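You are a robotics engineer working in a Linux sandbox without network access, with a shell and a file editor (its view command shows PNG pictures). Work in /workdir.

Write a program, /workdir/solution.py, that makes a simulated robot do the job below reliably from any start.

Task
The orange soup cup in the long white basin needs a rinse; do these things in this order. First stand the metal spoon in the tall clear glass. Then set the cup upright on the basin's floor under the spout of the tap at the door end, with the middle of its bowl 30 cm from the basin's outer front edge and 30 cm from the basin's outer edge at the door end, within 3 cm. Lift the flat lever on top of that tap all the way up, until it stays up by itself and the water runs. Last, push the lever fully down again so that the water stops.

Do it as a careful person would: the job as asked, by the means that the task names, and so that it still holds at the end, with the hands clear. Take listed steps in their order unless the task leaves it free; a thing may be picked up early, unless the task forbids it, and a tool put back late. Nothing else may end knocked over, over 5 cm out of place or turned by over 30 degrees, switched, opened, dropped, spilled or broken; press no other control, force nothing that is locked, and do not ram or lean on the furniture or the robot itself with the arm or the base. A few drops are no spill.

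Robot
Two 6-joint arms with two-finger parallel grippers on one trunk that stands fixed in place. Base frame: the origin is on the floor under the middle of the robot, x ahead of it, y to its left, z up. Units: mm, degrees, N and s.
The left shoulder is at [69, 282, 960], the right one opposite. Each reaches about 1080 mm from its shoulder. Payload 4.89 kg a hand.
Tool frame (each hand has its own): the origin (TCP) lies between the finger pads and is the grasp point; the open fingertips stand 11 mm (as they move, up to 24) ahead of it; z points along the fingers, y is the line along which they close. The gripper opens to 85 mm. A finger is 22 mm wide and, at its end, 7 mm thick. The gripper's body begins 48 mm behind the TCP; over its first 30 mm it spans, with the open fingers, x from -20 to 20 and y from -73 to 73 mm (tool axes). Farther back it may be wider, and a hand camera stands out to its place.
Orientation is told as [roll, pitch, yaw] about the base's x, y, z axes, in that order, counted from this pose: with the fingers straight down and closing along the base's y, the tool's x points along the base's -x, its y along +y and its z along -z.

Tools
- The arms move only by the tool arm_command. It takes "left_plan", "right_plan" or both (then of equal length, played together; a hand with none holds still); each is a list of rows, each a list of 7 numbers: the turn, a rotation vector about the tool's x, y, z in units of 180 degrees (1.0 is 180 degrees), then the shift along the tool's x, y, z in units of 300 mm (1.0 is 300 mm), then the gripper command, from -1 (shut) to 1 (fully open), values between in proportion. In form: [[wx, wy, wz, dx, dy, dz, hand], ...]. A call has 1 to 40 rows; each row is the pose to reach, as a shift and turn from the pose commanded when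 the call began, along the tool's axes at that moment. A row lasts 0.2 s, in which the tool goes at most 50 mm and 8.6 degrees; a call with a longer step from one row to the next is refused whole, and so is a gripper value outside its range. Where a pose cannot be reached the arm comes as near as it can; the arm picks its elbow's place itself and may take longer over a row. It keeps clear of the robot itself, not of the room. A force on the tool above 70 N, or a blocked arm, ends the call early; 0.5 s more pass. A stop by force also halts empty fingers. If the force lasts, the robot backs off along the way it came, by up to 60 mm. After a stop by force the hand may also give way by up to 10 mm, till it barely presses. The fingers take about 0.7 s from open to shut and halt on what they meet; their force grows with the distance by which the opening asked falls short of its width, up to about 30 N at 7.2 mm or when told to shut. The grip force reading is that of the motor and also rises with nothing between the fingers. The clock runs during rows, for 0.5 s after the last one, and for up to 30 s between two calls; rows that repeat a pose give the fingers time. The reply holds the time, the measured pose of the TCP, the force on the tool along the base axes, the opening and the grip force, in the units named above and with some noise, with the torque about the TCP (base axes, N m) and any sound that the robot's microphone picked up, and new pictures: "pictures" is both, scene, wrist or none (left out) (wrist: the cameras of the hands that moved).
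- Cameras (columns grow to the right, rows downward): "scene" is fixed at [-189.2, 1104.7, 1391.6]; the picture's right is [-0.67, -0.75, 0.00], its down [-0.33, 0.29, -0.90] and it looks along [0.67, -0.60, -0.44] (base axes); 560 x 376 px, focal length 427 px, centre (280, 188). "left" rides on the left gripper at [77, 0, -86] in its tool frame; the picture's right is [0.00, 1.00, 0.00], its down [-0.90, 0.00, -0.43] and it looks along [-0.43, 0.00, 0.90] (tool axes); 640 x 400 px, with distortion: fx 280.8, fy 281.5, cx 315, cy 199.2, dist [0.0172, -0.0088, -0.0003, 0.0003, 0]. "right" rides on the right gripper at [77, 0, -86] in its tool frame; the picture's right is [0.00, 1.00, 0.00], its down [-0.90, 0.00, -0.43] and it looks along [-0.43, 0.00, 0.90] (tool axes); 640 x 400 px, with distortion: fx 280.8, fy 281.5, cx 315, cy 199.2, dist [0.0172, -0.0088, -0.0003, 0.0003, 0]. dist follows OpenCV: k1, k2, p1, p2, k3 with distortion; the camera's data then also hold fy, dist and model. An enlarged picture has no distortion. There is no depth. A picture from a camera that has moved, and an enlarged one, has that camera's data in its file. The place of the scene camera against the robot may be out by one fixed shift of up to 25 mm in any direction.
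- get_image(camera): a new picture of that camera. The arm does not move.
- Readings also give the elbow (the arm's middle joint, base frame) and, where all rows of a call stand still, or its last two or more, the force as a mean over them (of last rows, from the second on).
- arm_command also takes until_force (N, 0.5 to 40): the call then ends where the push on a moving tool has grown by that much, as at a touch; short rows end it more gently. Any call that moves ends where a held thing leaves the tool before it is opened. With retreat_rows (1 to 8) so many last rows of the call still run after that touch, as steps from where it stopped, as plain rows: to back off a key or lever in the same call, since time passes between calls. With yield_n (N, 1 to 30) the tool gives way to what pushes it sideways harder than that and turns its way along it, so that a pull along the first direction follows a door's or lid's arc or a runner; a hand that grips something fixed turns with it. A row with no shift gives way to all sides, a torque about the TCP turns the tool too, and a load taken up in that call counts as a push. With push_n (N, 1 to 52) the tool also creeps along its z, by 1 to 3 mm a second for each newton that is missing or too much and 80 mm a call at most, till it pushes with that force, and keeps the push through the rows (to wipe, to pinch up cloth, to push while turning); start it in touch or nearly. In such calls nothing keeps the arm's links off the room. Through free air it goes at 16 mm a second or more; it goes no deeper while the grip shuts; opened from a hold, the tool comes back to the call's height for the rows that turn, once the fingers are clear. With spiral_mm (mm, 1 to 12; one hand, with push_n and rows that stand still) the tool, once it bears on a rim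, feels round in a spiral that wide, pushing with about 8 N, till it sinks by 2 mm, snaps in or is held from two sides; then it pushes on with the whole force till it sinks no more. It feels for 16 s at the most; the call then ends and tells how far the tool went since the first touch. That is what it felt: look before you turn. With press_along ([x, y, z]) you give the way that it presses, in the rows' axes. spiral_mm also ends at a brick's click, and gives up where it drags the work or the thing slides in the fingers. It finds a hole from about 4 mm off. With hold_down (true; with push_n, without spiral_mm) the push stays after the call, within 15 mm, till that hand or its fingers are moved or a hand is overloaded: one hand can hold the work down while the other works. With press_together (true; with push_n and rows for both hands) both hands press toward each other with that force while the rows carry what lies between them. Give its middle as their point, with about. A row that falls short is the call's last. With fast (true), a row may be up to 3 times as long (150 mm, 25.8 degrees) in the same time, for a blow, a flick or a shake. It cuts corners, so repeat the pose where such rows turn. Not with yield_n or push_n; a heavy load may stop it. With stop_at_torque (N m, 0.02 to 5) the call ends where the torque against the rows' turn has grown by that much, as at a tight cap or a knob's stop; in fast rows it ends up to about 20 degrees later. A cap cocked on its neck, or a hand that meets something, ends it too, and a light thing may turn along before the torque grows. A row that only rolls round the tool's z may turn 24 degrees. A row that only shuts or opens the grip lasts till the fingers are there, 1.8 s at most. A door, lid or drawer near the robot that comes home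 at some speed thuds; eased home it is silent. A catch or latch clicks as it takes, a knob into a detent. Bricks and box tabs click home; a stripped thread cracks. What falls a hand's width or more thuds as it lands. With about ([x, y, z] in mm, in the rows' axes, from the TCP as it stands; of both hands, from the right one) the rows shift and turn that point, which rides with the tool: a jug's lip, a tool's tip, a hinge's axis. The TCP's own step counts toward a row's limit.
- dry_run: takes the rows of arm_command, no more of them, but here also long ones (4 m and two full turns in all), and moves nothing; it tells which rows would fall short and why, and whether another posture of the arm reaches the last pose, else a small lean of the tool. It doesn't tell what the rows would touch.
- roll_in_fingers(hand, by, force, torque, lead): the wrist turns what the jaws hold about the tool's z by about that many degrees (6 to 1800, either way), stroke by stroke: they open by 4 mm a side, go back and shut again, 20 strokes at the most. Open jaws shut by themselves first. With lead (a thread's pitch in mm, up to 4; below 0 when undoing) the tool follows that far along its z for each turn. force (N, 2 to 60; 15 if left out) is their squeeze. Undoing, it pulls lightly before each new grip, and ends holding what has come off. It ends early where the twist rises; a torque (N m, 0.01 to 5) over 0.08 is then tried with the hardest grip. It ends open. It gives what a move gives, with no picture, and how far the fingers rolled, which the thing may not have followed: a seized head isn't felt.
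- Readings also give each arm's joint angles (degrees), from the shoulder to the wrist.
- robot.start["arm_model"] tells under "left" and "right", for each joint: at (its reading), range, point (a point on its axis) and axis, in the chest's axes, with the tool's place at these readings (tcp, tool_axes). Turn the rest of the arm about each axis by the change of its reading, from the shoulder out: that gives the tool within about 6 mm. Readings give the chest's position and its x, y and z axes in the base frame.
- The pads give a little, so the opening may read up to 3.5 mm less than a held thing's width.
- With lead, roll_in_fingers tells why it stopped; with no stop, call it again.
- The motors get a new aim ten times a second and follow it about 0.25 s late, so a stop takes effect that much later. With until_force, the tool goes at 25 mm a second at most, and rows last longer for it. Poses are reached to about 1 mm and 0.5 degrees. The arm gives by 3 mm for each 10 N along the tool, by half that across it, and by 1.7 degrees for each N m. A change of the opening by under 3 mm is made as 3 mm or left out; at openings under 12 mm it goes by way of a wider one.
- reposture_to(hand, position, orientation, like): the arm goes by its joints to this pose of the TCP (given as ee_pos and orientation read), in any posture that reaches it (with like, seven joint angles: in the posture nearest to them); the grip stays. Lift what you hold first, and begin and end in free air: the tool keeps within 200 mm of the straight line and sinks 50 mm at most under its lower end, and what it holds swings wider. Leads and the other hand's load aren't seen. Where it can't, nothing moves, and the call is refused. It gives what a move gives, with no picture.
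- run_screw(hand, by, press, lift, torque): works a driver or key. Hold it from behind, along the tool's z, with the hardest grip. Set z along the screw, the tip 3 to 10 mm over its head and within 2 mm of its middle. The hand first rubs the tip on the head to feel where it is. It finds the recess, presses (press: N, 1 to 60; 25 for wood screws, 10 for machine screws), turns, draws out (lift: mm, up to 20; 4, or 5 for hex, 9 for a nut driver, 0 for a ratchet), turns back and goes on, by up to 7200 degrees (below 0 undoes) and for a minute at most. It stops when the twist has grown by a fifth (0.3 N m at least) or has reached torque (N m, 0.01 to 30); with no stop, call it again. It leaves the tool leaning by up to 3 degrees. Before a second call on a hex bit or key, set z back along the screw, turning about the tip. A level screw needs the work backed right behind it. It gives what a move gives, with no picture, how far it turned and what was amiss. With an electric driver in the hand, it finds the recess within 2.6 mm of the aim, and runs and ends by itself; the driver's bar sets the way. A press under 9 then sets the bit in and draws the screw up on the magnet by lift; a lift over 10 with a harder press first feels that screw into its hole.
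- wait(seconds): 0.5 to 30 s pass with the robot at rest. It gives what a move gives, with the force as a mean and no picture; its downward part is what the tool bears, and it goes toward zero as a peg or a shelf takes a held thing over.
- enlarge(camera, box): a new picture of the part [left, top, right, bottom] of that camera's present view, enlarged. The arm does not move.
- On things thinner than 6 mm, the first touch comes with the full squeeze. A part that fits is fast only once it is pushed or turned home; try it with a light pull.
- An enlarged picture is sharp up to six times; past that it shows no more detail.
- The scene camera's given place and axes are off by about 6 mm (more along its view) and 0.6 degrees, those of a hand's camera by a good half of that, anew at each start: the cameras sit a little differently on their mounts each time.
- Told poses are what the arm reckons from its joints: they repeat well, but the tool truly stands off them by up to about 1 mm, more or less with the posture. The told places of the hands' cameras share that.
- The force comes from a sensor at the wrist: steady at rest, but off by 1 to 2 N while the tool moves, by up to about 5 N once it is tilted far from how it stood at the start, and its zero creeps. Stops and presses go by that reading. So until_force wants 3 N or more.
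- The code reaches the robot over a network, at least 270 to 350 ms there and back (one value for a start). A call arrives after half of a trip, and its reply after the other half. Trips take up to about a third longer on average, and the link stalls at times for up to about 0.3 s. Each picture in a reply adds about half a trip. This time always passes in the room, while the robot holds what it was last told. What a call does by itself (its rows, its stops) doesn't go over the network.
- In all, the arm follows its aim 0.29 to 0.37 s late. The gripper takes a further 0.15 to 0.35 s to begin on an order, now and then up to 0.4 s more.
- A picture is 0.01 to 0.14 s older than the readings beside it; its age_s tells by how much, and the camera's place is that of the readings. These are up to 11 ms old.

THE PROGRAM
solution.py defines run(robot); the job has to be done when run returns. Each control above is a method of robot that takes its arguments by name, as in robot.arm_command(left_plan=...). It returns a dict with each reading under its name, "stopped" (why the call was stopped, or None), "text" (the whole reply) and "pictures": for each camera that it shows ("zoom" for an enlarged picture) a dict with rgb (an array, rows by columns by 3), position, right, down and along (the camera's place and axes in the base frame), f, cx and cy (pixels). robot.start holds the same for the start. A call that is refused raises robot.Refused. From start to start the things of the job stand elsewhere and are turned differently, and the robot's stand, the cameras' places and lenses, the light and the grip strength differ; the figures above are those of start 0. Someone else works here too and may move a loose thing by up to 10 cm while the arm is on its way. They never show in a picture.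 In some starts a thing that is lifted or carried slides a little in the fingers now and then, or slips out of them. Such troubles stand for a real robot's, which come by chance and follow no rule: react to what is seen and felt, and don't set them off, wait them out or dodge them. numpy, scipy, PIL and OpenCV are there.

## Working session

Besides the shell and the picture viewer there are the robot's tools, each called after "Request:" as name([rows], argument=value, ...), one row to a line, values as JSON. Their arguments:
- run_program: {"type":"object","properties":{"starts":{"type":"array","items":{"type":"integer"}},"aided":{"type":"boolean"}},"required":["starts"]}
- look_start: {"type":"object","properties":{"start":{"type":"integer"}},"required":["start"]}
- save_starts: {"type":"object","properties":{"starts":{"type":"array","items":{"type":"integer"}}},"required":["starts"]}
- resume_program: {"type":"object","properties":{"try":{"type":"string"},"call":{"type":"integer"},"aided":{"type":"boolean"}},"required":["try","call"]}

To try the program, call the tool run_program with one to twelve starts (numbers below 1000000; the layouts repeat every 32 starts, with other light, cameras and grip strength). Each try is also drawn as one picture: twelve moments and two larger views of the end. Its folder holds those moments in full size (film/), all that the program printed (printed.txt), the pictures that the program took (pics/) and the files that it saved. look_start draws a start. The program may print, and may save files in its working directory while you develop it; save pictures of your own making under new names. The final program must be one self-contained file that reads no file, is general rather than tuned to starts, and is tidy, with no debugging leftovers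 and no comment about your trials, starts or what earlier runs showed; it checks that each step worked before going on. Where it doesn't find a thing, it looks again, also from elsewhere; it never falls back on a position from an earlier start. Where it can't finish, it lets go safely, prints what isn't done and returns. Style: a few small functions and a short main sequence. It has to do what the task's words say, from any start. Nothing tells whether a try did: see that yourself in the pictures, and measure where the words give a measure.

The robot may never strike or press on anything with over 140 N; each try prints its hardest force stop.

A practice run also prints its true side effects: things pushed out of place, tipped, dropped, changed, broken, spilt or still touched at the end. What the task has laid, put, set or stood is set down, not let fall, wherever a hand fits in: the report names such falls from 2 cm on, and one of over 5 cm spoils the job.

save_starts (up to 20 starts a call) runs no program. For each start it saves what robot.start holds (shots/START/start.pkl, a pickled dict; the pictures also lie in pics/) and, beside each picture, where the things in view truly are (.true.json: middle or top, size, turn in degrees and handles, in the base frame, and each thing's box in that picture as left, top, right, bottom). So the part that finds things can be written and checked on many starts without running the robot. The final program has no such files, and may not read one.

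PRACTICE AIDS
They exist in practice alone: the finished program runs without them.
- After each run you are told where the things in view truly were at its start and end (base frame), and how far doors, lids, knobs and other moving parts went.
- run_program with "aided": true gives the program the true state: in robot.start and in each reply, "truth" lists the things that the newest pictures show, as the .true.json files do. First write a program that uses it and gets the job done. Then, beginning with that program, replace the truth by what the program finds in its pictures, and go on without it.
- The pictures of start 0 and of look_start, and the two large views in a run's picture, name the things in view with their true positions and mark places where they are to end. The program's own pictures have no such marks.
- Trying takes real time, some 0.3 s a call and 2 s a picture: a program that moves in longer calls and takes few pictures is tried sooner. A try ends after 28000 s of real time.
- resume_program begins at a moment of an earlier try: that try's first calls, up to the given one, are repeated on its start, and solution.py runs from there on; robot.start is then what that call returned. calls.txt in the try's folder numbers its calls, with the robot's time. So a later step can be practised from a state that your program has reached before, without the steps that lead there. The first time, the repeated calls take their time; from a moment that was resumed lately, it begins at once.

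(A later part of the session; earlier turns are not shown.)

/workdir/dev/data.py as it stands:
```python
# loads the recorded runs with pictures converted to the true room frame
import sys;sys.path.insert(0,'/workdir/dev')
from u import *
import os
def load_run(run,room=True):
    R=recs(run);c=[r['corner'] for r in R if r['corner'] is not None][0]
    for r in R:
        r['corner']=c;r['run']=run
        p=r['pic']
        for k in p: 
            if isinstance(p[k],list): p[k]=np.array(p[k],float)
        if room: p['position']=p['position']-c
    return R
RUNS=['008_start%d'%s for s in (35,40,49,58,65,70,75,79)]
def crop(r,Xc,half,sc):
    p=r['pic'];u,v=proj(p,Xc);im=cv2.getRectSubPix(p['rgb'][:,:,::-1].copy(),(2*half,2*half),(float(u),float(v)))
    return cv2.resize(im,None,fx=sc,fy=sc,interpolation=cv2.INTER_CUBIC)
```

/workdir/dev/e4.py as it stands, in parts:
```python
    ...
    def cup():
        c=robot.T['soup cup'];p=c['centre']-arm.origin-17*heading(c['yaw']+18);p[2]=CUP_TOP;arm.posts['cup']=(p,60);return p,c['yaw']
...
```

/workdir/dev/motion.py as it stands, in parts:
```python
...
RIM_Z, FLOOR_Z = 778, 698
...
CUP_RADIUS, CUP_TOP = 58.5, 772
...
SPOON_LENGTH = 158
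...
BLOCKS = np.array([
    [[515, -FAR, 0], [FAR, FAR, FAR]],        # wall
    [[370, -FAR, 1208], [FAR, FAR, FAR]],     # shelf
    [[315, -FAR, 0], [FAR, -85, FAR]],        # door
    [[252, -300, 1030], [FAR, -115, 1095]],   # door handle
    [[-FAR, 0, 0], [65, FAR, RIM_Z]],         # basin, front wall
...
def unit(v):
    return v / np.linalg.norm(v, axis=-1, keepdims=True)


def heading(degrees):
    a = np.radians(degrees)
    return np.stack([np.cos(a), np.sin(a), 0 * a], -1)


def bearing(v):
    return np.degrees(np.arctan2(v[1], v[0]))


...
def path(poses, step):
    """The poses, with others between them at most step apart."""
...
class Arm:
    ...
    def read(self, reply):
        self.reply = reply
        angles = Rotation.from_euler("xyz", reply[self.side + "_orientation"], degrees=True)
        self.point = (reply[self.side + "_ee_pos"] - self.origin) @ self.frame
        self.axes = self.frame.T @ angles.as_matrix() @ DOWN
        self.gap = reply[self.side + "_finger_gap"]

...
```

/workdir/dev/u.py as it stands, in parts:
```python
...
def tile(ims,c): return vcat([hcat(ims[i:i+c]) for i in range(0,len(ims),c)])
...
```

View /tmp/m.png

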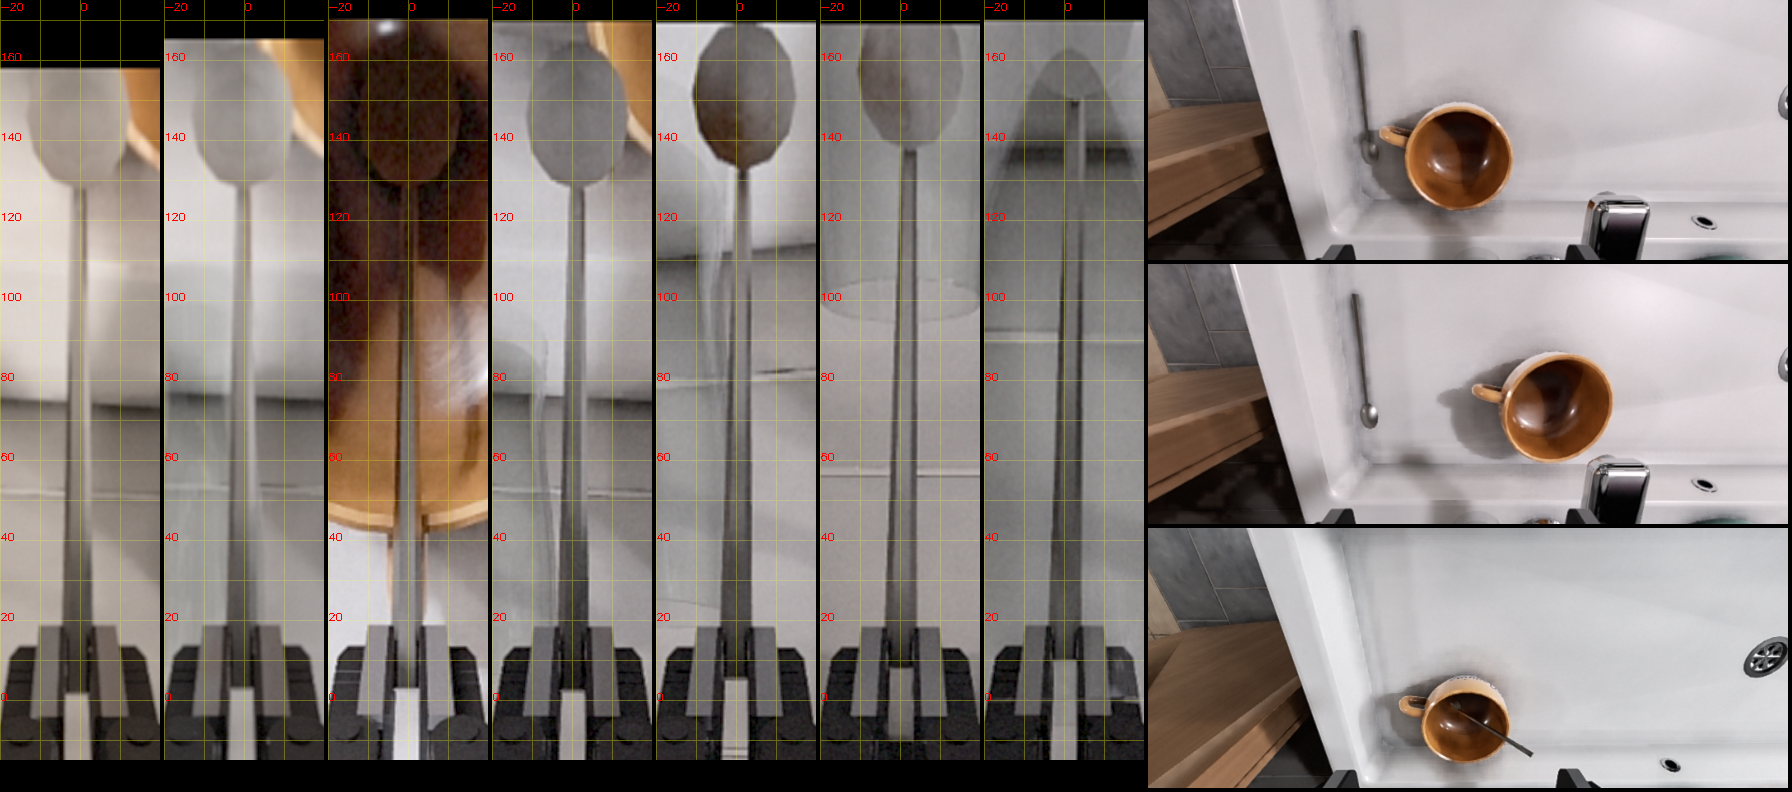

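```bash
cd /workdir && cat > dev/vision.py <<'E'


BRIGHT, GREEN, ORANGE = np.array([[1 / 3, 1 / 3, 1 / 3], [-0.6, 1, -0.4], [1, 0, -1]])
LENS = np.array([77.0, 0.0, -87.0])
FINGER_EDGES = [((11, 43.5, 10.5), (11, 49, 10.5), -Z), ((9, 43, 10.5), (-7, 43, 10.5), Y),
                ((-11, 43, 5), (-11, 43, -12), Y), ((11, 50, 9), (11, 50, 4), -Y)]
GLASS_SHAPE = [825, 850, 880, 910, 940, 962], [31, 33, 36, 37.8, 37.8, 37]
SPOON_SHAPE = [0, 126, 130, 136, 143, 150, 156], [3.7, 1.7, 6, 10, 11.3, 10, 6]


class View:
    """A picture in logarithmic colour, with the place and axes of its camera."""

    def __init__(self, picture, place, axes):
        self.rgb, self.place, self.axes = picture["rgb"], place, axes
        self.focus, self.centre = np.array([picture["f"], picture["fy"]]), np.array([picture["cx"], picture["cy"]]) - 0.5
        self.dist = picture["dist"]
        self.colour = np.log(cv2.GaussianBlur(self.rgb.astype(np.float32), (0, 0), 0.7) + 12)

    def bend(self, flat):
        square = np.minimum(flat[..., :1] ** 2 + flat[..., 1:] ** 2, 3)
        return 1 + square * (self.dist[0] + square * self.dist[1])

    def pixels(self, points):
        local = (points - self.place) @ self.axes
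        flat = local[..., :2] / np.maximum(local[..., 2:], 5)
        return flat * self.bend(flat) * self.focus + self.centre

    def rays(self, pixels):
        flat = (pixels - self.centre) / self.focus
        return unit(np.insert(flat / self.bend(flat), 2, 1, -1) @ self.axes.T)

    def hide(self, points):
        """Blank what lies behind the hull of these points."""
        cv2.fillConvexPoly(self.colour, cv2.convexHull(self.pixels(points).astype(np.int32)), [np.nan] * 3)

    def sample(self, points):
        """The colours at these points; NaN where they are out of sight."""
        pixels = self.pixels(points).astype(np.float32).reshape(-1, points.shape[-2], 2)
        return cv2.remap(self.colour, pixels, None, cv2.INTER_LINEAR, borderValue=[np.nan] * 3).reshape(points.shape)

    def step(self, points, inward):
        """The change of colour across an edge, from outside to inside."""
        return self.sample(points + inward) - self.sample(points - inward)

    def edge(self, points, inward):
        """How clear an edge of any colours is at each point, from 0 to 1."""
        return np.nan_to_num(np.tanh(np.linalg.norm(self.step(points, inward), axis=-1) / 0.6))

    def bar(self, points, direction, half_width, blur):
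        """How clearly a bar stands out from both its sides at each point, from 0 to 1."""
        across = unit(np.cross(direction, points - self.place))
        return np.minimum(*[self.edge(points + side * half_width * across, blur * across) for side in (-1, 1)])

    def line_planes(self):
        """For each straight edge in sight, the rays to its two ends."""
        ends = np.vstack([cv2.createLineSegmentDetector().detect(self.rgb[..., k].copy())[0] for k in (0, 2)]).reshape(-1, 2, 2)
        columns, rows = ends.mean(1).astype(int).T
        wanted = (np.linalg.norm(ends[:, 0] - ends[:, 1], axis=1) > 11) & np.isfinite(self.colour[rows, columns, 0])
        return self.rays(ends[wanted])


def agreement(values, scale):
    """Mean of the values, each saturating at about the scale; what is out of sight adds nothing."""
    return np.nan_to_num(np.tanh(values / scale)).mean(-1)


def grid(*axes):
    return np.stack(np.meshgrid(*axes, indexing="ij"), -1).reshape(-1, len(axes))


def best_fit(score, guesses, steps, blur, tries=1):
    """Climb from the best guesses in ever smaller steps and sharper edges; gives (fit, its score)."""
    values = np.concatenate([score(part, blur) for part in np.array_split(guesses, len(guesses) // 2000 + 1)])
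    around, fits = grid(*[[0, -1, 1]] * len(steps)) * steps, []
    for guess in guesses[np.argsort(-values)[:tries]]:
        for shrink in np.geomspace(1, 0.07, 12):
            values = score(guess + shrink * around, blur * max(shrink, 0.35))
            guess = guess + shrink * around[values.argmax()]
        fits.append((guess, values.max()))
    return max(fits, key=lambda fit: fit[1])


def fit_basin(view):
    """The basin's outer front corner at the door end, as (x, y, yaw)."""
    along = np.linspace(15, 235, 23)[:, None]

    def score(guesses, blur):
        corner, total = guesses[:, None] * [1, 1, 0] + RIM_Z * Z, 0
        a, b = heading(guesses[:, 2:]), heading(guesses[:, 2:] + 90)
        for edge, inward in (a, b), (b, a):
            inside, outside = (np.exp(view.sample(corner + along * edge + side * inward) @ BRIGHT) for side in (blur, -blur))
            total += agreement(inside - outside, 200) / 2
        return total

    return best_fit(score, grid(np.arange(80, 340, 6), np.arange(-320, -20, 6), np.arange(-12, 13, 2)), [4, 4, 1], 6, 5)


def fit_lens(view, tool_axes):
    """How far the camera sits off its told place, in tool axes, going by the open fingertips."""
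    points = np.vstack([np.linspace(a, b, 8) * [1, side, 1] for a, b, _ in FINGER_EDGES for side in (-1, 1)])
    inward = np.vstack([[way * [1, side, 1]] * 8 for _, _, way in FINGER_EDGES for side in (-1, 1)]) @ tool_axes.T

    def score(shifts, blur):
        return agreement(-view.step(view.place + (points - LENS - shifts[:, None]) @ tool_axes.T, blur * inward) @ BRIGHT, 1)

    return best_fit(score, grid(*[np.arange(-12, 13, 1.5)] * 3), [1, 1, 1], 1.6, 3)


def fit_cup(views):
    """The middle of the rim of the upright cup, as (x, y)."""
    ring = heading(np.arange(0, 360, 8))

    def score(guesses, blur):
        middle = np.insert(guesses, 2, CUP_TOP, 1)[:, None]
        return np.mean([agreement(view.step(middle + CUP_RADIUS * ring, -blur * ring) @ ORANGE, 0.8)
                        + agreement(view.step(middle + (CUP_RADIUS - 5) * ring, blur * ring) @ BRIGHT, 0.8) for view in views], 0) / 2

    return best_fit(score, grid(np.arange(110, 370, 4), np.arange(100, 500, 4)), [2, 2], 4.5, 3)


def fit_glass(views):
    """The glass's axis on the ledge, as (x, y): it has dark edges and tints the wall green."""
    heights = np.linspace(830, 962, 45)
    radii = np.interp(heights, *GLASS_SHAPE)[:, None]

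    def score(guesses, blur):
        foot, total = np.insert(guesses, 2, 0, 1)[:, None], 0
        for view in views:
            sight = (view.place - foot) * [1, 1, 0]
            near = np.minimum(radii / np.linalg.norm(sight, axis=2, keepdims=True), 1)
            for side in (-1, 1):
                outward = near * unit(sight) + side * np.sqrt(1 - near ** 2) * np.cross(Z, unit(sight))
                edge = foot + heights[:, None] * Z + radii * outward
                total += agreement(view.step(edge[:, 20:], blur * outward[:, 20:]) @ BRIGHT, 0.2)
                total += agreement(view.step(edge - 2 * outward, -(3 + blur) * outward) @ GREEN, 0.05)
        return total / len(views) / 4

    return best_fit(score, grid(np.arange(425, 495, 3), np.arange(15, 400, 3)), [2, 2], 3.5, 3)


def spoon_score(views, end, direction, blur):
    """How well spoons with these handle ends and directions match the pictures."""
    along = np.r_[-11:0:3, 2:12:3, 15:126:6, 131:156:5]
    weights = np.where(along < 0, -1, 1) / len(along)
    points = end[:, None] + along[:, None] * direction[:, None]
    half_width = np.interp(along, *SPOON_SHAPE)[:, None]
    return np.mean([view.bar(points, direction[:, None], half_width, blur) @ weights
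                    + 0.08 * view.edge(end[:, None], blur * direction[:, None])[:, 0] for view in views], 0)


def spoon_guesses(views):
    """Lines in space that two pictures both show as an edge, as (end, tip) of a spoon in the basin."""
    guesses = []
    for (a, a_rays), (b, b_rays) in permutations([(view, view.line_planes()) for view in views], 2):
        normals = np.cross(b_rays[:, 0], b_rays[:, 1])
        depths = normals @ (b.place - a.place) / (a_rays @ normals.T + 1e-12)
        ends = (a.place + depths[..., None] * a_rays[:, :, None]).transpose(0, 2, 1, 3)
        sides = np.cross(normals[:, None], b_rays) @ (ends.mean(2) - b.place)[..., None]
        ends = ends[sides[..., 0, 0] * sides[..., 1, 0] < 0]
        for end, other in (ends[:, 0], ends[:, 1]), (ends[:, 1], ends[:, 0]):
            guesses.append(np.hstack([end, end + SPOON_LENGTH * unit(other - end)]))
    guesses = np.vstack(guesses)
    return guesses[((guesses > [40, 30, 685] * 2) & (guesses < [430, 600, 840] * 2)).all(1)]


def fit_spoon(views, guesses):
    """The spoon's handle end and its direction toward the bowl."""
    def parts(guesses):
        slope = np.radians(guesses[..., 4:])
        direction = heading(guesses[..., 3]) * np.cos(slope) + Z * np.sin(slope)
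        return guesses[..., :3] - 30 * direction, direction

    direction = unit(guesses[:, 3:] - guesses[:, :3])
    guesses = np.column_stack([guesses[:, :3] + 30 * direction, bearing(direction.T), np.degrees(np.arcsin(direction[:, 2]))])
    fit, quality = best_fit(lambda g, blur: spoon_score(views, *parts(g), blur), guesses, [2.5, 2.5, 2.5, 2, 2], 3, 10)
    return parts(fit), quality
E
cat > dev/t1.py <<'E'
import sys;sys.path.insert(0,'/workdir/dev')
from data import *
from itertools import permutations
exec(open('/workdir/dev/motion.py').read());exec(open('/workdir/dev/vision.py').read())
CAM=np.array([[0,1,0],[-0.902,0,-0.431],[-0.431,0,0.902]]).T
def corners(lo,hi): return grid(*np.transpose([lo,hi]))
def mk(r,shift=np.zeros(3),mask=True,off=0,held=False):
    p=r['pic'];A=np.stack([p['right'],p['down'],p['along']],1);m=A@CAM.T
    v=View(p,p['position']+off+m@shift,A);v.mount=m;tcp=v.tcp=p['position']+off-m@LENS;g=r['reading']['left_finger_gap']
    if mask:
        for s in (-1,1):
            v.hide(tcp+np.vstack([corners([-13,g/2-1,-20],[13,g/2+14,np.interp(g,[0,50,85],[25,23,13])]),corners([-13,g/2+15,-50],[22,65,-45])])*[1,s,1]@m.T)
        if np.all(off==0):
            for b in BLOCKS[7:11]: v.hide(corners(*b))
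        if held: v.hide(tcp+corners([-3,-4,10],[3,4,20])@m.T);v.hide(tcp+np.array([[0,5,10],[0,-5,10],[120,5,130],[120,-5,130]])@m.T);v.hide(tcp+corners([85,-14,100],[125,14,130])@m.T)
    return v
def lens(R):
    v=mk(R[1],mask=False);return fit_lens(v,v.mount)
np.set_printoptions(precision=2,suppress=True,linewidth=200)
def true_spoon(r):
    s=r['truth']['spoon'];t=np.radians(s['tilt']);d=heading(s['yaw'])*np.cos(t)-Z*np.sin(t);return np.array(s['centre'])-r['corner']-79*d,d
E
cat > /tmp/a.py <<'E'
exec(open('/workdir/dev/t1.py').read())
import time
for run in RUNS:
    R=load_run(run);c=R[0]['corner'];s,val=lens(R);print(run,'lens',s,round(val,2),end=' ')
    t=time.time();b0=fit_basin(mk(R[0],0*s,off=c));b1=fit_basin(mk(R[1],s,off=c))
    print('   basin',*[(b[0]-c).round(1) for b in (b0,b1)],round(b0[1],2),round(b1[1],2),round(time.time()-t,1))
    G=(np.array(R[3]['truth']['tall glass']['centre'])-c)[:2];out=[];t=time.time()
    for idx in ([2,3],[12,13],[2,3,12,13],[17,18],[14]):
        if idx[-1]>=len(R) or R[idx[-1]]['label']in('floor','lost'): continue
        g,v=fit_glass([mk(R[i],s,held=i in(12,13,14)) for i in idx]);out.append(f"{idx}{(g-G).round(1)}{v:.2f}")
    print('   glass',G,*out,round(time.time()-t,1))
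    sets=[[4,5,6],[7,8,9]]+([[12,13,14]] if run[-2:]=='65' else [])+([[19,22]] if run[-2:]=='75' else [])
    for idx in sets:
        t=time.time();V=[mk(R[i],s) for i in idx];gs=spoon_guesses(V)
        if not len(gs): print('none');continue
        (e,d),q=fit_spoon(V,gs);e0,d0=true_spoon(R[idx[0]])
        print('   spoon',idx,len(gs),e.round(1),d,'err',(e-e0).round(1),(d-d0),round(q,2),round(time.time()-t,1))
E
python3 /tmp/a.py
```

```text
008_start35 lens [-1.88 -1.41  2.56] 0.55    basin [ 3.3  1.5 -0.1] [ 1.4 -2.1 -0.3] 0.45 0.5 0.4
   glass [482.  39.] [2, 3][ 0.3 -1.8]0.50 [12, 13][ 3.2 -1.2]0.29 [2, 3, 12, 13][ 1.6 -1.7]0.38 [17, 18][-0.1 -1. ]0.44 [14][ 6.2 -1.4]0.44 1.0
   spoon [4, 5, 6] 1174 [285.6 112.6 808.1] [ 0.26  0.77 -0.59] err [-1.9  1.3  5.6] [0.   0.01 0.02] 0.31 1.0
   spoon [7, 8, 9] 1863 [289.1 112.4 800.5] [ 0.26  0.77 -0.58] err [ 1.6  1.  -2. ] [0.   0.02 0.02] 0.52 1.0
008_start40 lens [4.84 0.48 2.07] 0.55    basin [ 3.  -6.1  0.2] [ 2.4  0.7 -0.1] 0.43 0.45 0.5
   glass [455. 239.] [2, 3][-0.1 -0.2]0.20 [12, 13][-1.3 -1. ]0.21 [2, 3, 12, 13][-0.  -0.2]0.20 [17, 18][ -6.2 163.8]0.15 [14][ -9.8 159.3]0.22 0.9
   spoon [4, 5, 6] 1219 [262.3 138.2 841.2] [ 0.03  0.44 -0.9 ] err [-25.1  26.9  38.7] [-0.23 -0.31 -0.29] 0.28 0.9
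   spoon [7, 8, 9] 1633 [288.5 114.  802.1] [ 0.26  0.75 -0.61] err [ 1.1  2.7 -0.4] [-0.   -0.   -0.01] 0.51 0.9
008_start49 lens [-1.09  1.06 -0.79] 0.54    basin [5.5 8.1 0.3] [1.2 2.7 0.2] 0.48 0.51 0.5
   glass [448.  35.] [2, 3][1.1 1. ]0.48 [12, 13][0.7 0.3]0.35 [2, 3, 12, 13][1.6 0.2]0.40 [17, 18][-0.1  1.4]0.41 [14][5.  0.5]0.44 1.0
   spoon [4, 5, 6] 1314 [284.7 116.3 806.1] [ 0.24  0.75 -0.62] err [-2.8  5.   3.5] [-0.02 -0.01 -0.02] 0.34 1.0
   spoon [7, 8, 9] 2089 [288.5 115.4 802.2] [ 0.26  0.76 -0.6 ] err [ 1.   4.  -0.4] [-0.    0.    0.01] 0.52 1.0
008_start58 lens [ 1.35  0.   -0.11] 0.53    basin [ 3.   0.  -0.1] [ 3.3  1.3 -0. ] 0.46 0.46 0.5
   glass [446. 120.] [2, 3][ 1.5 -0.8]0.52 [12, 13][ 2.9 -0.4]0.22 [2, 3, 12, 13][ 2.4 -0.6]0.36 [17, 18][ 0.9 -0.8]0.37 [14][ 7.5 -1.3]0.38 0.9
   spoon [4, 5, 6] 1432 [312.5 117.7 711.9] [-0.45  0.44  0.78] err [ 25.1   6.3 -90.6] [-0.71 -0.31  1.38] 0.29 1.0
   spoon [7, 8, 9] 1850 [288.1 114.8 803.6] [ 0.26  0.75 -0.61] err [0.6 3.4 1. ] [-0.   -0.01 -0.01] 0.54 0.9
008_start65 lens [-0.07  2.2  -0.93] 0.55    basin [1.9 3.4 0.1] [5.3 1.  0.4] 0.51 0.46 0.5
   glass [471. 165.] [2, 3][ 1.8 -0.8]0.49 0.2
   spoon [4, 5, 6] 1708 [286.7 114.7 806.9] [ 0.25  0.78 -0.58] err [-0.8  3.4  4.4] [-0.01  0.02  0.03] 0.31 1.1
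   spoon [7, 8, 9] 2137 [288.4 114.6 803. ] [ 0.26  0.74 -0.62] err [0.9 3.3 0.4] [-0.   -0.02 -0.02] 0.52 1.0
   spoon [12, 13, 14] 1785 [335.1 281.4 803.6] [-0.18 -0.76 -0.62] err [ 31.8 120.8   3.1] [-0.41 -1.54 -0.04] 0.4 1.0
008_start70 lens [ 1.17  0.45 -2.03] 0.5    basin [ 2.9  3.5 -0.3] [ 0.9  1.7 -0.2] 0.54 0.6 0.5
   glass [452.  69.] [2, 3][ 0.9 -0.5]0.55 [12, 13][ 1.3 -0.5]0.29 [2, 3, 12, 13][ 1.1 -0.4]0.42 [17, 18][ 3.4 -0.5]0.46 [14][ 8.2 -0.1]0.47 1.0
   spoon [4, 5, 6] 1208 [285.3 114.3 804.8] [ 0.27  0.73 -0.63] err [-2.2  3.   2.2] [ 0.01 -0.03 -0.03] 0.38 1.0
   spoon [7, 8, 9] 1976 [288.2 114.4 801.5] [ 0.26  0.76 -0.59] err [ 0.8  3.1 -1. ] [0.   0.01 0.01] 0.49 1.0
008_start75 lens [-2.82  1.    5.98] 0.58    basin [ 0.6  1.9 -0.1] [ 1.9  0.7 -0.2] 0.51 0.49 0.5
   glass [456. 220.] [2, 3][ 0.4 -1.2]0.39 [12, 13][-30.1 168.7]0.23 [2, 3, 12, 13][-0.2 -0.9]0.30 [17, 18][ 0. -1.]0.34 [14][-17.6 176.2]0.31 1.0
   spoon [4, 5, 6] 1534 [286.3 113.4 804.2] [ 0.24  0.79 -0.57] err [-1.1  2.1  1.6] [-0.02  0.03  0.03] 0.34 1.0
   spoon [7, 8, 9] 2108 [288.8 113.9 802.8] [ 0.25  0.74 -0.63] err [1.3 2.5 0.2] [-0.01 -0.02 -0.02] 0.53 1.0
   spoon [19, 22] 4 [193.6 119.1 823.9] [ 0.77 -0.23 -0.6 ] err [-147.3   43.8  116.5] [ 1.77 -0.26 -0.58] 0.59 0.3
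008_start79 lens [ 3.22  1.19 -5.01] 0.53    basin [ 5.6  0.8 -0.1] [4.1 2.2 0.3] 0.46 0.46 0.5
   glass [470.  97.] [2, 3][-0.1  1. ]0.60 [12, 13][-0.  1.]0.30 [2, 3, 12, 13][-0.1  1. ]0.45 [17, 18][-0.7  1.2]0.46 [14][6.9 2. ]0.54 0.9
   spoon [4, 5, 6] 1288 [320.3 149.3 683.1] [-0.24 -0.09  0.97] err [  32.8   38.  -119.4] [-0.5  -0.85  1.57] 0.35 1.0
   spoon [7, 8, 9] 1964 [287.7 112.7 804.3] [ 0.26  0.74 -0.62] err [0.3 1.4 1.8] [-0.   -0.01 -0.02] 0.62 1.0
```

```bash
cd /workdir && python3 - <<'E'
s=open('dev/vision.py').read()
a=s.index('def spoon_score');b=s.index('def spoon_guesses')
s=s[:a]+'''def spoon_score(views, end, direction, blur):
    """How well spoons with these handle ends and directions match the pictures."""
    along = np.r_[-11:0:3, 2:60:4, 63:126:7, 131:156:5]
    points = end[:, None] + along[:, None] * direction[:, None]
    half_width, total = np.interp(along, *SPOON_SHAPE)[:, None], 0
    for view in views:
        bar = view.bar(points, direction[:, None], half_width, blur)
        grey = np.interp(np.nan_to_num(view.sample(points) @ ORANGE), [0.35, 0.7], [1, 0])
        total += (bar * np.where(along < 60, grey, 1) * np.sign(along)).mean(1)
        total += 0.08 * view.edge(end[:, None], blur * direction[:, None])[:, 0]
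    return total / len(views)


'''+s[b:]
s=s.replace('''    return guesses[((guesses > [40, 30, 685] * 2) & (guesses < [430, 600, 840] * 2)).all(1)]''','''    return guesses[((guesses > [40, 30, 685] * 2) & (guesses < [430, 600, 835, 430, 600, 790])).all(1)]''')
s=s.replace('np.arange(15, 400, 3)','np.arange(15, 275, 3)')
open('dev/vision.py','w').write(s)
E
cat > /tmp/b.py <<'E'
exec(open('/workdir/dev/t1.py').read())
import time
for run in RUNS:
    R=load_run(run);c=R[0]['corner'];s,val=lens(R);print(run)
    sets=[[4,5,6],[7,8,9]]+([[12,13,14]] if run[-2:]=='65' else [])
    for idx in sets:
        t=time.time();V=[mk(R[i],s) for i in idx];gs=spoon_guesses(V)
        (e,d),q=fit_spoon(V,gs);e0,d0=true_spoon(R[idx[0]])
        far=gs[np.linalg.norm(gs[:,:3]-e-((gs[:,:3]-e)@d)[:,None]*d,axis=1)+np.linalg.norm(gs[:,3:]-e-((gs[:,3:]-e)@d)[:,None]*d,axis=1)>60];(e2,d2),q2=fit_spoon(V,far)
        print('   spoon',idx,len(gs),e.round(1),'err',(e-e0).round(1),(d-d0),round(q,2),'2nd',e2.round(),d2,round(q2,2))
E
python3 /tmp/b.py
```

```text
008_start35
   spoon [4, 5, 6] 736 [285.4 112.3 808.6] err [-2.1  1.   6. ] [0.   0.01 0.02] 0.24 2nd [254. 156. 823.] [ 0.42 -0.32 -0.85] 0.24
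   spoon [7, 8, 9] 1254 [288.9 112.1 801.3] err [ 1.5  0.7 -1.2] [0.01 0.02 0.03] 0.51 2nd [288. 109. 790.] [ 0.31  0.93 -0.21] 0.34
008_start40
   spoon [4, 5, 6] 788 [285.4 114.9 808.2] err [-2.   3.6  5.6] [0.   0.01 0.02] 0.27 2nd [277. 116. 829.] [ 0.33  0.27 -0.9 ] 0.26
   spoon [7, 8, 9] 1132 [288.6 114.1 801.6] err [ 1.1  2.8 -1. ] [0.   0.01 0.01] 0.52 2nd [351. 154. 826.] [-0.4  -0.2  -0.89] 0.36
008_start49
   spoon [4, 5, 6] 833 [285.5 115.2 803. ] err [-2.   3.9  0.5] [-0.03  0.03  0.03] 0.32 2nd [252. 156. 824.] [ 0.43 -0.25 -0.87] 0.26
   spoon [7, 8, 9] 1410 [288.8 114.4 800.7] err [ 1.4  3.  -1.9] [-0.    0.01  0.02] 0.52 2nd [321. 182. 810.] [-0.39 -0.65 -0.65] 0.29
008_start58
   spoon [4, 5, 6] 882 [286.5 114.5 804.4] err [-1.   3.1  1.8] [ 0.01 -0.01 -0.01] 0.28 2nd [252. 156. 828.] [ 0.4  -0.26 -0.88] 0.24
   spoon [7, 8, 9] 1198 [288.3 115.1 805.1] err [0.8 3.7 2.6] [-0.01 -0.03 -0.04] 0.54 2nd [287. 111. 794.] [ 0.29  0.87 -0.4 ] 0.45
008_start65
   spoon [4, 5, 6] 1074 [287.3 113.8 803.1] err [-0.1  2.4  0.5] [-0.  0.  0.] 0.32 2nd [250. 162. 825.] [ 0.43 -0.39 -0.82] 0.26
   spoon [7, 8, 9] 1393 [288.  113.5 800.1] err [ 0.6  2.2 -2.5] [0.01 0.02 0.03] 0.52 2nd [322. 181. 811.] [-0.35 -0.45 -0.82] 0.34
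   spoon [12, 13, 14] 1068 [335.5 281.5 802.8] err [ 32.2 121.    2.4] [-0.42 -1.55 -0.02] 0.42 2nd [290. 103. 696.] [-0.26  0.78  0.57] 0.22
008_start70
   spoon [4, 5, 6] 766 [285.6 114.  803.9] err [-1.8  2.7  1.4] [ 0.01 -0.02 -0.02] 0.33 2nd [252. 148. 820.] [ 0.46 -0.18 -0.87] 0.26
   spoon [7, 8, 9] 1237 [287.6 115.8 805.7] err [0.2 4.5 3.1] [ 0.   -0.02 -0.03] 0.5 2nd [284. 107. 778.] [ 0.35  0.93 -0.14] 0.33
008_start75
   spoon [4, 5, 6] 965 [286.7 112.9 803.3] err [-0.8  1.6  0.8] [-0.    0.01  0.01] 0.32 2nd [318. 158. 815.] [ 0.67 -0.03 -0.75] 0.32
   spoon [7, 8, 9] 1431 [288.5 113.  800.3] err [ 1.   1.6 -2.2] [0.01 0.01 0.02] 0.53 2nd [299.  75. 706.] [0.09 0.88 0.47] 0.29
008_start79
   spoon [4, 5, 6] 749 [284.2 117.2 808.3] err [-3.3  5.9  5.8] [ 0.07 -0.11 -0.09] 0.34 2nd [288. 111. 796.] [ 0.22  0.89 -0.39] 0.27
   spoon [7, 8, 9] 1324 [288.1 113.  804.1] err [0.6 1.7 1.5] [-0.01 -0.02 -0.02] 0.62 2nd [286. 108. 788.] [ 0.33  0.94 -0.14] 0.4
```

```bash
cd /workdir && cat > /tmp/a.py <<'E'
exec(open('/workdir/dev/t1.py').read())
P=np.array([471,309.4,967]);uu=-heading(22)
def arc(th,rad,h,w=0):
    th=np.radians(th);return P+(rad*np.cos(th)-h*np.sin(th))*uu+(rad*np.sin(th)+h*np.cos(th))*Z+w*heading(112)
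rows=[]
for run in (RUNS[0],RUNS[1]):
    R=load_run(run);s,val=lens(R);ims=[]
    for i,th in ((23,0),(24,0),(26,28),(25,28),(27,0),(28,0)):
        v=mk(R[i],s,mask=False);im=v.rgb[0:300,200:460,::-1];im=(255*(im/255.)**.75).astype(np.uint8);im=cv2.resize(im,None,fx=2,fy=2,interpolation=cv2.INTER_CUBIC)
        for pt in [arc(th,97,16,w) for w in(-17,17)]+[arc(th,-12,16,w) for w in(-17,17)]+[np.array([303,305,z]) for z in (880,780)]:
            u_,v_=(v.pixels(pt)-[200,0]+.5)*2;cv2.circle(im,(int(u_),int(v_)),2,(0,0,255),-1)
        ims.append(lab(im,R[i]['label']))
    rows+=ims[:4] if run==RUNS[0] else ims[4:]
cv2.imwrite('/tmp/m.png',tile(rows,3));print([(k,R[24]['truth'][k]) for k in R[24]['truth'] if 'tap' in k or 'lever' in k])
E
python3 /tmp/a.py; grep -A22 "leverB0" runs/008_start40/log.txt | grep -v "#" | cut -c1-150
```

```text
[('right basin tap lever', {'name': 'right basin tap lever', 'centre': [622.0, 128.0, 976.0], 'handles': [[575.0, 109.0, 979.0]], 'moves': 'turns', 'axis': [-0.37, 0.93, 0.0], 'pivot': [651.0, 139.0, 967.0], 'now': -0.0, 'shut_open': [0.0, 28.0]}), ('right basin tap temperature knob', {'name': 'right basin tap temperature knob', 'centre': [640.0, 135.0, 951.0], 'handles': [[640.0, 135.0, 952.0]], 'moves': 'turns', 'axis': [0.0, 0.0, -1.0], 'pivot': [640.0, 135.0, 940.0], 'now': -22.0, 'shut_open': [-50.0, 50.0]})]
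  . arm 103.3 [494.3, 70.1, 972.5] [-3.7, -62.3, 29.4] F [-1.0, -0.6, 0.7] gap 0.0 elb 172.9 -67.9  
  . arm 105.3 [551.2, 99.2, 961.8] [0.0, -78.3, 22.1] F [-1.4, -0.1, 0.9] gap 0.0 elb 267.1 -68.2  
  . arm 110.1 [564.4, 104.2, 1006.8] [1.3, -77.7, 20.7] F [-2.6, -0.5, -1.4] gap 0.0 elb 244.0 -68.0 stopped in row 18 (left hand): the force on the t
  . arm 111.9 [499.8, 78.0, 997.0] [0.8, -78.2, 21.2] F [-1.3, -0.1, 1.1] gap 0.0 elb 219.1 -68.0  
  . arm 114.0 [479.2, 55.5, 989.5] [-0.2, -39.9, 35.4] F [0.4, -0.3, -0.2] gap 85.1 elb 126.0 -68.0  
  . arm 116.2 [500.5, 79.5, 1051.2] [0.1, -30.3, 21.8] F [-0.1, 0.1, -0.4] gap 85.1 elb 83.1 -68.0  
  . arm 118.7 [586.7, 113.2, 1054.3] [-0.1, -49.7, 21.8] F [-0.7, -0.4, 0.3] gap 0.0 elb 135.9 -68.0  
  . arm 123.4 [565.8, 104.9, 1011.3] [-0.5, -50.7, 22.8] F [0.6, -0.6, 2.6] gap 0.0 elb 152.0 -68.0 stopped in row 19 (left hand): the force on the to
  . arm 124.9 [566.1, 105.1, 1041.5] [0.0, -49.3, 21.9] F [-0.2, 0.1, 0.2] gap 0.0 elb 132.1 -68.0  
  . arm 126.5 [499.5, 79.7, 1049.8] [0.4, -30.5, 21.5] F [-0.1, 0.3, -0.4] gap 85.1 elb 82.8 -68.0  
  . arm 128.7 [480.3, 54.9, 989.6] [-0.3, -39.6, 35.3] F [-0.1, -0.2, 0.1] gap 85.1 elb 127.1 -68.0  
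```

View /tmp/m.png

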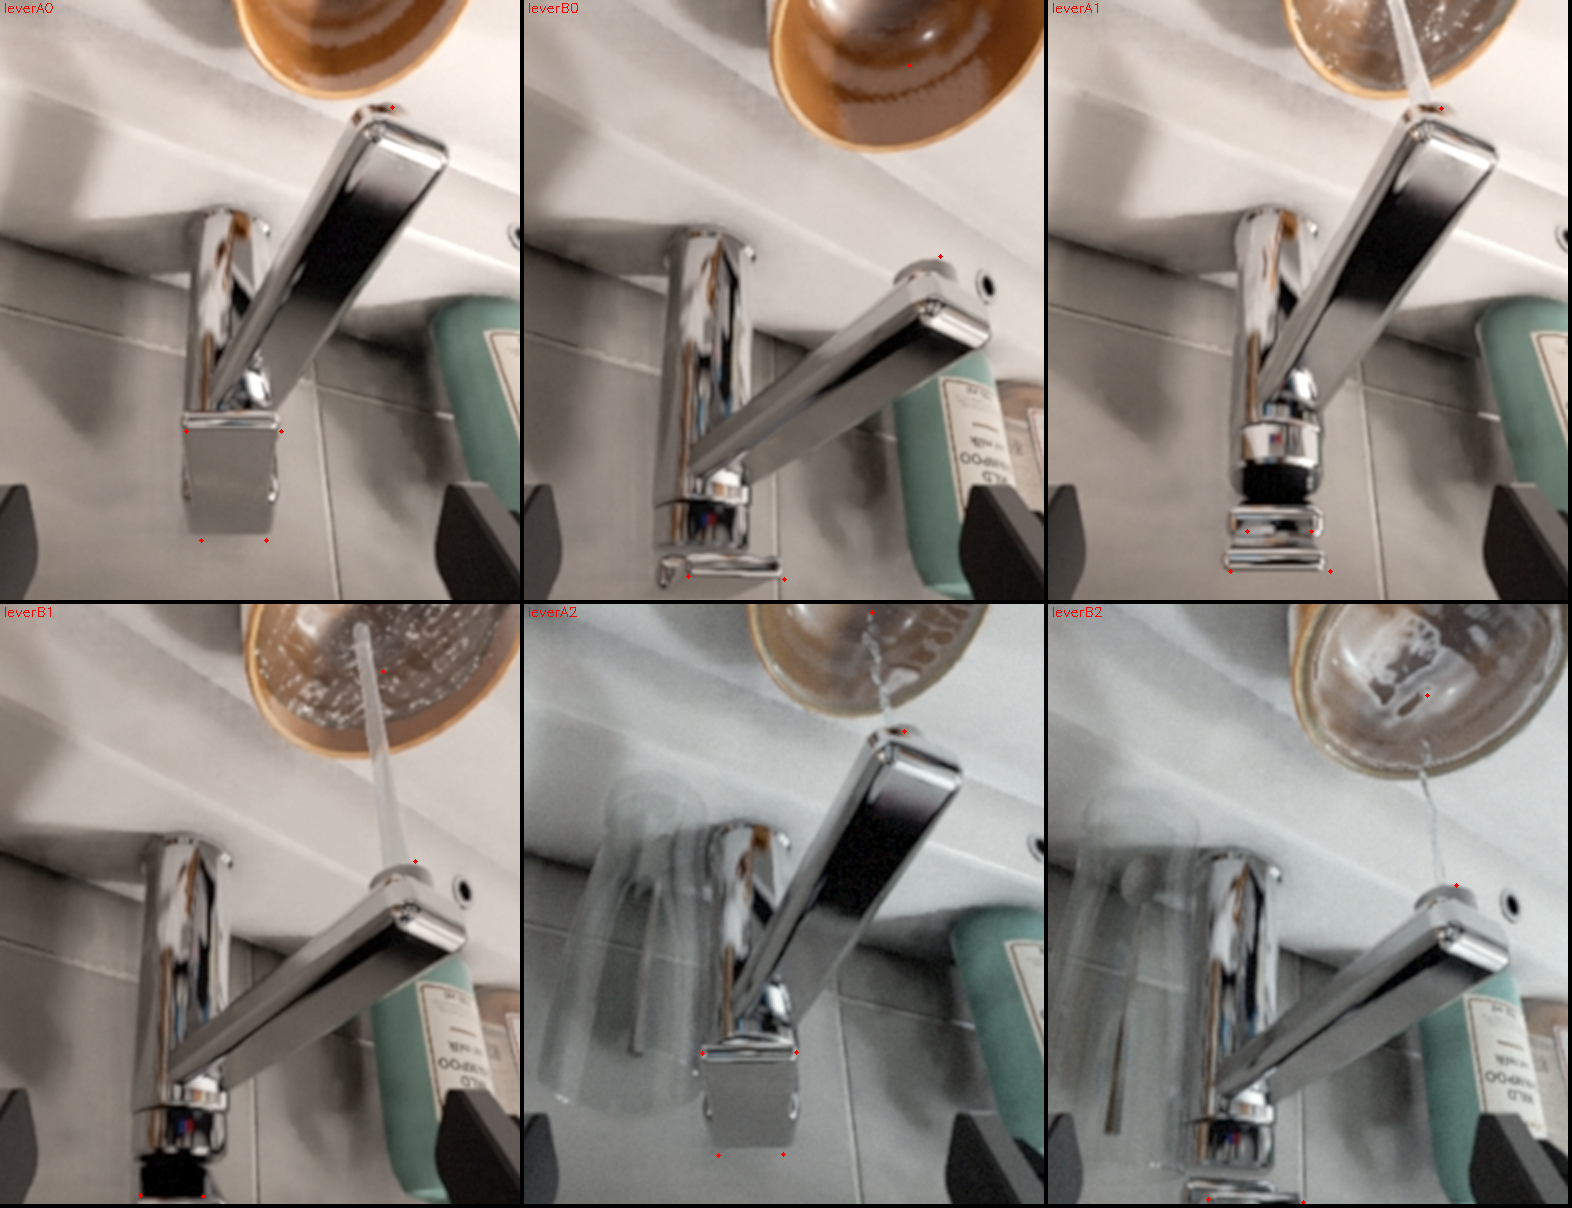

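```bash
cd /workdir && cat >> dev/vision.py <<'E'


def fit_standing_spoon(views, glass):
    """How well the best spoon that stands in the glass fits."""
    def score(guesses, blur):
        end, tip = glass + np.insert(guesses[:, :2], 2, -18, 1), glass + np.insert(guesses[:, 2:], 2, -174, 1)
        return spoon_score(views, end, unit(tip - end), blur)

    return best_fit(score, grid(*[np.arange(-36, 37, 4)] * 2, *[np.arange(-16, 17, 8)] * 2), [2, 2, 4, 4], 3, 3)


def fit_held_spoon(view, pose, end, direction):
    """The handle end and direction, in tool axes, of a spoon that may have slid and turned in the fingers."""
    def parts(guesses):
        angle = np.arctan2(direction[0], direction[2]) + np.radians(guesses[..., 1:])
        turned = np.sin(angle) * X + np.cos(angle) * Z
        return end + 15 * direction + (guesses[..., :1] - 15) * turned + guesses[..., 2:] * Y, turned

    def score(guesses, blur):
        ends, directions = parts(guesses)
        return spoon_score([view], pose[0] + ends @ pose[1].T, directions @ pose[1].T, blur)

    fit, quality = best_fit(score, grid(np.arange(-8, 21, 1.5), np.arange(-15, 16, 1), [-1.5, 0, 1.5]), [1, 0.7, 0.7], 2.5, 3)
    return parts(fit), quality


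def fit_stream(view):
    """How clearly a stream of water shows between the spout and the cup."""
    heights = np.arange(780, 860, 4)[:, None] * Z

    def score(guesses, blur):
        points = (guesses * [1, 1, 0])[:, None] + heights
        across = (guesses[:, 2, None, None] + blur) * unit(np.cross(Z, points - view.place))
        middle = view.sample(points)
        return agreement(np.minimum(*[(view.sample(points + side * across) - middle) @ ORANGE for side in (-1, 1)]), 0.3)

    return best_fit(score, grid(np.arange(290, 316, 2), np.arange(286, 314, 1), [2, 4]), [1, 1, 0], 1.5)
E
sed -i 's/np.radians(guesses\[..., 1:\])$/np.radians(guesses[..., 1:2])/' dev/vision.py
cat > /tmp/b.py <<'E'
exec(open('/workdir/dev/t1.py').read())
import time
for run in RUNS:
    if run[-2:]=='65': continue
    R=load_run(run);c=R[0]['corner'];s,val=lens(R);print(run);G=(np.array(R[3]['truth']['tall glass']['centre'])-c);G[2]=968
    t=time.time();print('  inglass',*[f"{f.round()} {q:.2f}" for idx in ([2,3],[17,18]) for f,q in [fit_standing_spoon([mk(R[i],s) for i in idx],G)]],round(time.time()-t,1))
    out=[]
    for i in range(10,17):
        v=mk(R[i],s,mask=False);(e,d),q=fit_held_spoon(v,(v.tcp,v.mount),np.array([-1.2,0,11.8]),unit(np.array([1.,0,1])));T=(np.array(R[i]['truth']['spoon']['centre'])-c-v.tcp)@v.mount
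        out.append(f"{(e+77.5*d-T).round()[[0,2]]}{q:.2f}")
    print('  held',*out)
    print('  water',*[f"{R[i]['label']} {f[:2].round()} {q:.2f}" for i in range(23,29) for f,q in [fit_stream(mk(R[i],s,mask=False))]])
E
python3 /tmp/b.py
```

```text
008_start35
  inglass [-31. -22. -25. -20.] 0.23 [-29.  -0.   0.  -2.] 0.41 0.6
  held [ 3. 22.]0.39 [-2. 22.]0.44 [ 3. 18.]0.49 [-1.  1.]0.53 [-8. -7.]0.66 [-15.  10.]0.58 [-17.  11.]0.41
  water leverA0 [298. 294.] 0.02 leverB0 [287. 296.] 0.15 leverB1 [296. 284.] 0.43 leverA1 [309. 303.] 0.40 leverA2 [289. 306.] 0.07 leverB2 [293. 287.] 0.00
008_start40
  inglass [-15. -38.  15.   2.] 0.11 [ 4.  5. 23. 10.] 0.25 0.7
  held [-3.  4.]0.49 [2. 0.]0.51 [0. 2.]0.52 [-1.  3.]0.49 [-1. -9.]0.46 [ 3. 17.]0.50 [-11.   9.]0.30
  water leverA0 [296. 292.] 0.02 leverB0 [303. 308.] 0.01 leverB1 [293. 282.] 0.53 leverA1 [308. 303.] 0.37 leverA2 [312. 308.] 0.30 leverB2 [313. 311.] 0.11
008_start49
  inglass [ -6. -36.  24. -21.] 0.14 [5. 2. 5. 1.] 0.55 0.6
  held [-2.  5.]0.57 [ 2. -1.]0.49 [ 1. -2.]0.54 [-1.  0.]0.61 [-4. -9.]0.65 [3. 9.]0.61 [-8. 14.]0.48
  water leverA0 [293. 289.] 0.01 leverB0 [302. 311.] -0.00 leverB1 [293. 284.] 0.54 leverA1 [306. 303.] 0.46 leverA2 [298. 311.] 0.06 leverB2 [289. 285.] 0.04
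008_start58
  inglass [-0. 35. -6. 20.] 0.12 [5. 0. 4. 0.] 0.57 0.6
  held [-8. 14.]0.40 [1. 0.]0.40 [-1.  2.]0.51 [ 1. -1.]0.52 [-5. -6.]0.43 [ 1. 11.]0.47 [1. 0.]0.54
  water leverA0 [288. 304.] 0.05 leverB0 [289. 299.] 0.00 leverB1 [294. 283.] 0.57 leverA1 [308. 303.] 0.42 leverA2 [288. 307.] 0.03 leverB2 [295. 297.] 0.07
008_start70
  inglass [ -9. -37.   7. -16.] 0.10 [5. 2. 3. 2.] 0.59 0.6
  held [-1. 14.]0.53 [ 0. -2.]0.53 [1. 1.]0.59 [-1.  2.]0.55 [-2. -6.]0.64 [4. 8.]0.52 [-1.  1.]0.50
  water leverA0 [290. 297.] 0.01 leverB0 [289. 301.] 0.05 leverB1 [297. 287.] 0.50 leverA1 [306. 302.] 0.47 leverA2 [289. 308.] 0.00 leverB2 [299. 308.] 0.03
008_start75
  inglass [ -2.  21. -10.   9.] 0.11 [-10. -21.  13. -16.] 0.12 0.6
  held [ 1. 11.]0.47 [-2.  2.]0.47 [ 3. 15.]0.52 [-11.   8.]0.37 [-7.  0.]0.48 [-2. -0.]0.46 [-2. -1.]0.52
  water leverA0 [297. 297.] 0.02 leverB0 [305. 313.] 0.02 leverB1 [296. 285.] 0.55 leverA1 [311. 305.] 0.47 leverA2 [296. 304.] 0.04 leverB2 [296. 311.] 0.00
008_start79
  inglass [-30. -26.  14. -15.] 0.10 [ 29.   2. -10.   4.] 0.54 0.6
  held [-3. 11.]0.59 [-2.  3.]0.55 [0. 1.]0.59 [ -7. -13.]0.47 [-5.  6.]0.58 [ -7. -12.]0.69 [-8.  9.]0.59
  water leverA0 [297. 300.] 0.01 leverB0 [290. 306.] 0.02 leverB1 [294. 286.] 0.67 leverA1 [302. 300.] 0.57 leverA2 [299. 314.] 0.01 leverB2 [298. 311.] 0.02
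```

```bash
cd /workdir && cat > /tmp/a.py <<'E'
exec(open('/workdir/dev/t1.py').read())
ims=[]
for run,idx in ((RUNS[1],(17,18)),(RUNS[0],(17,18)),(RUNS[3],(17,18)),(RUNS[7],(17,18))):
    R=load_run(run);s,val=lens(R)
    for i in idx:
        v=mk(R[i],s);im=v.rgb[0:260,215:415,::-1].copy();h=np.isnan(v.colour[0:260,215:415,0]);im=(255*(im/255.)**.8).astype(np.uint8);im[h,2]//=2
        ims.append(lab(im,run[-2:],2))
    print(R[18]['truth']['spoon'],R[18]['truth']['tall glass']['centre'])
cv2.imwrite('/tmp/m.png',tile(ims,4))
E
python3 /tmp/a.py
```

```text
{'name': 'spoon', 'centre': [637.0, 74.0, 873.0], 'size': [158.0, 22.0, 6.0], 'yaw': 108.0, 'tilt': 90, 'foot_top_z': [794.0, 952.0]} [635.0, 69.0, 873.0]
{'name': 'spoon', 'centre': [698.0, -179.0, 872.0], 'size': [158.0, 22.0, 6.0], 'yaw': 1.0, 'tilt': 102, 'foot_top_z': [794.0, 949.0]} [712.0, -181.0, 873.0]
{'name': 'spoon', 'centre': [630.0, -50.0, 873.0], 'size': [158.0, 22.0, 6.0], 'yaw': 0.0, 'tilt': 90, 'foot_top_z': [794.0, 951.0]} [626.0, -50.0, 873.0]
{'name': 'spoon', 'centre': [662.0, -121.0, 871.0], 'size': [158.0, 22.0, 6.0], 'yaw': 179.0, 'tilt': 75, 'foot_top_z': [794.0, 948.0]} [650.0, -123.0, 873.0]
```

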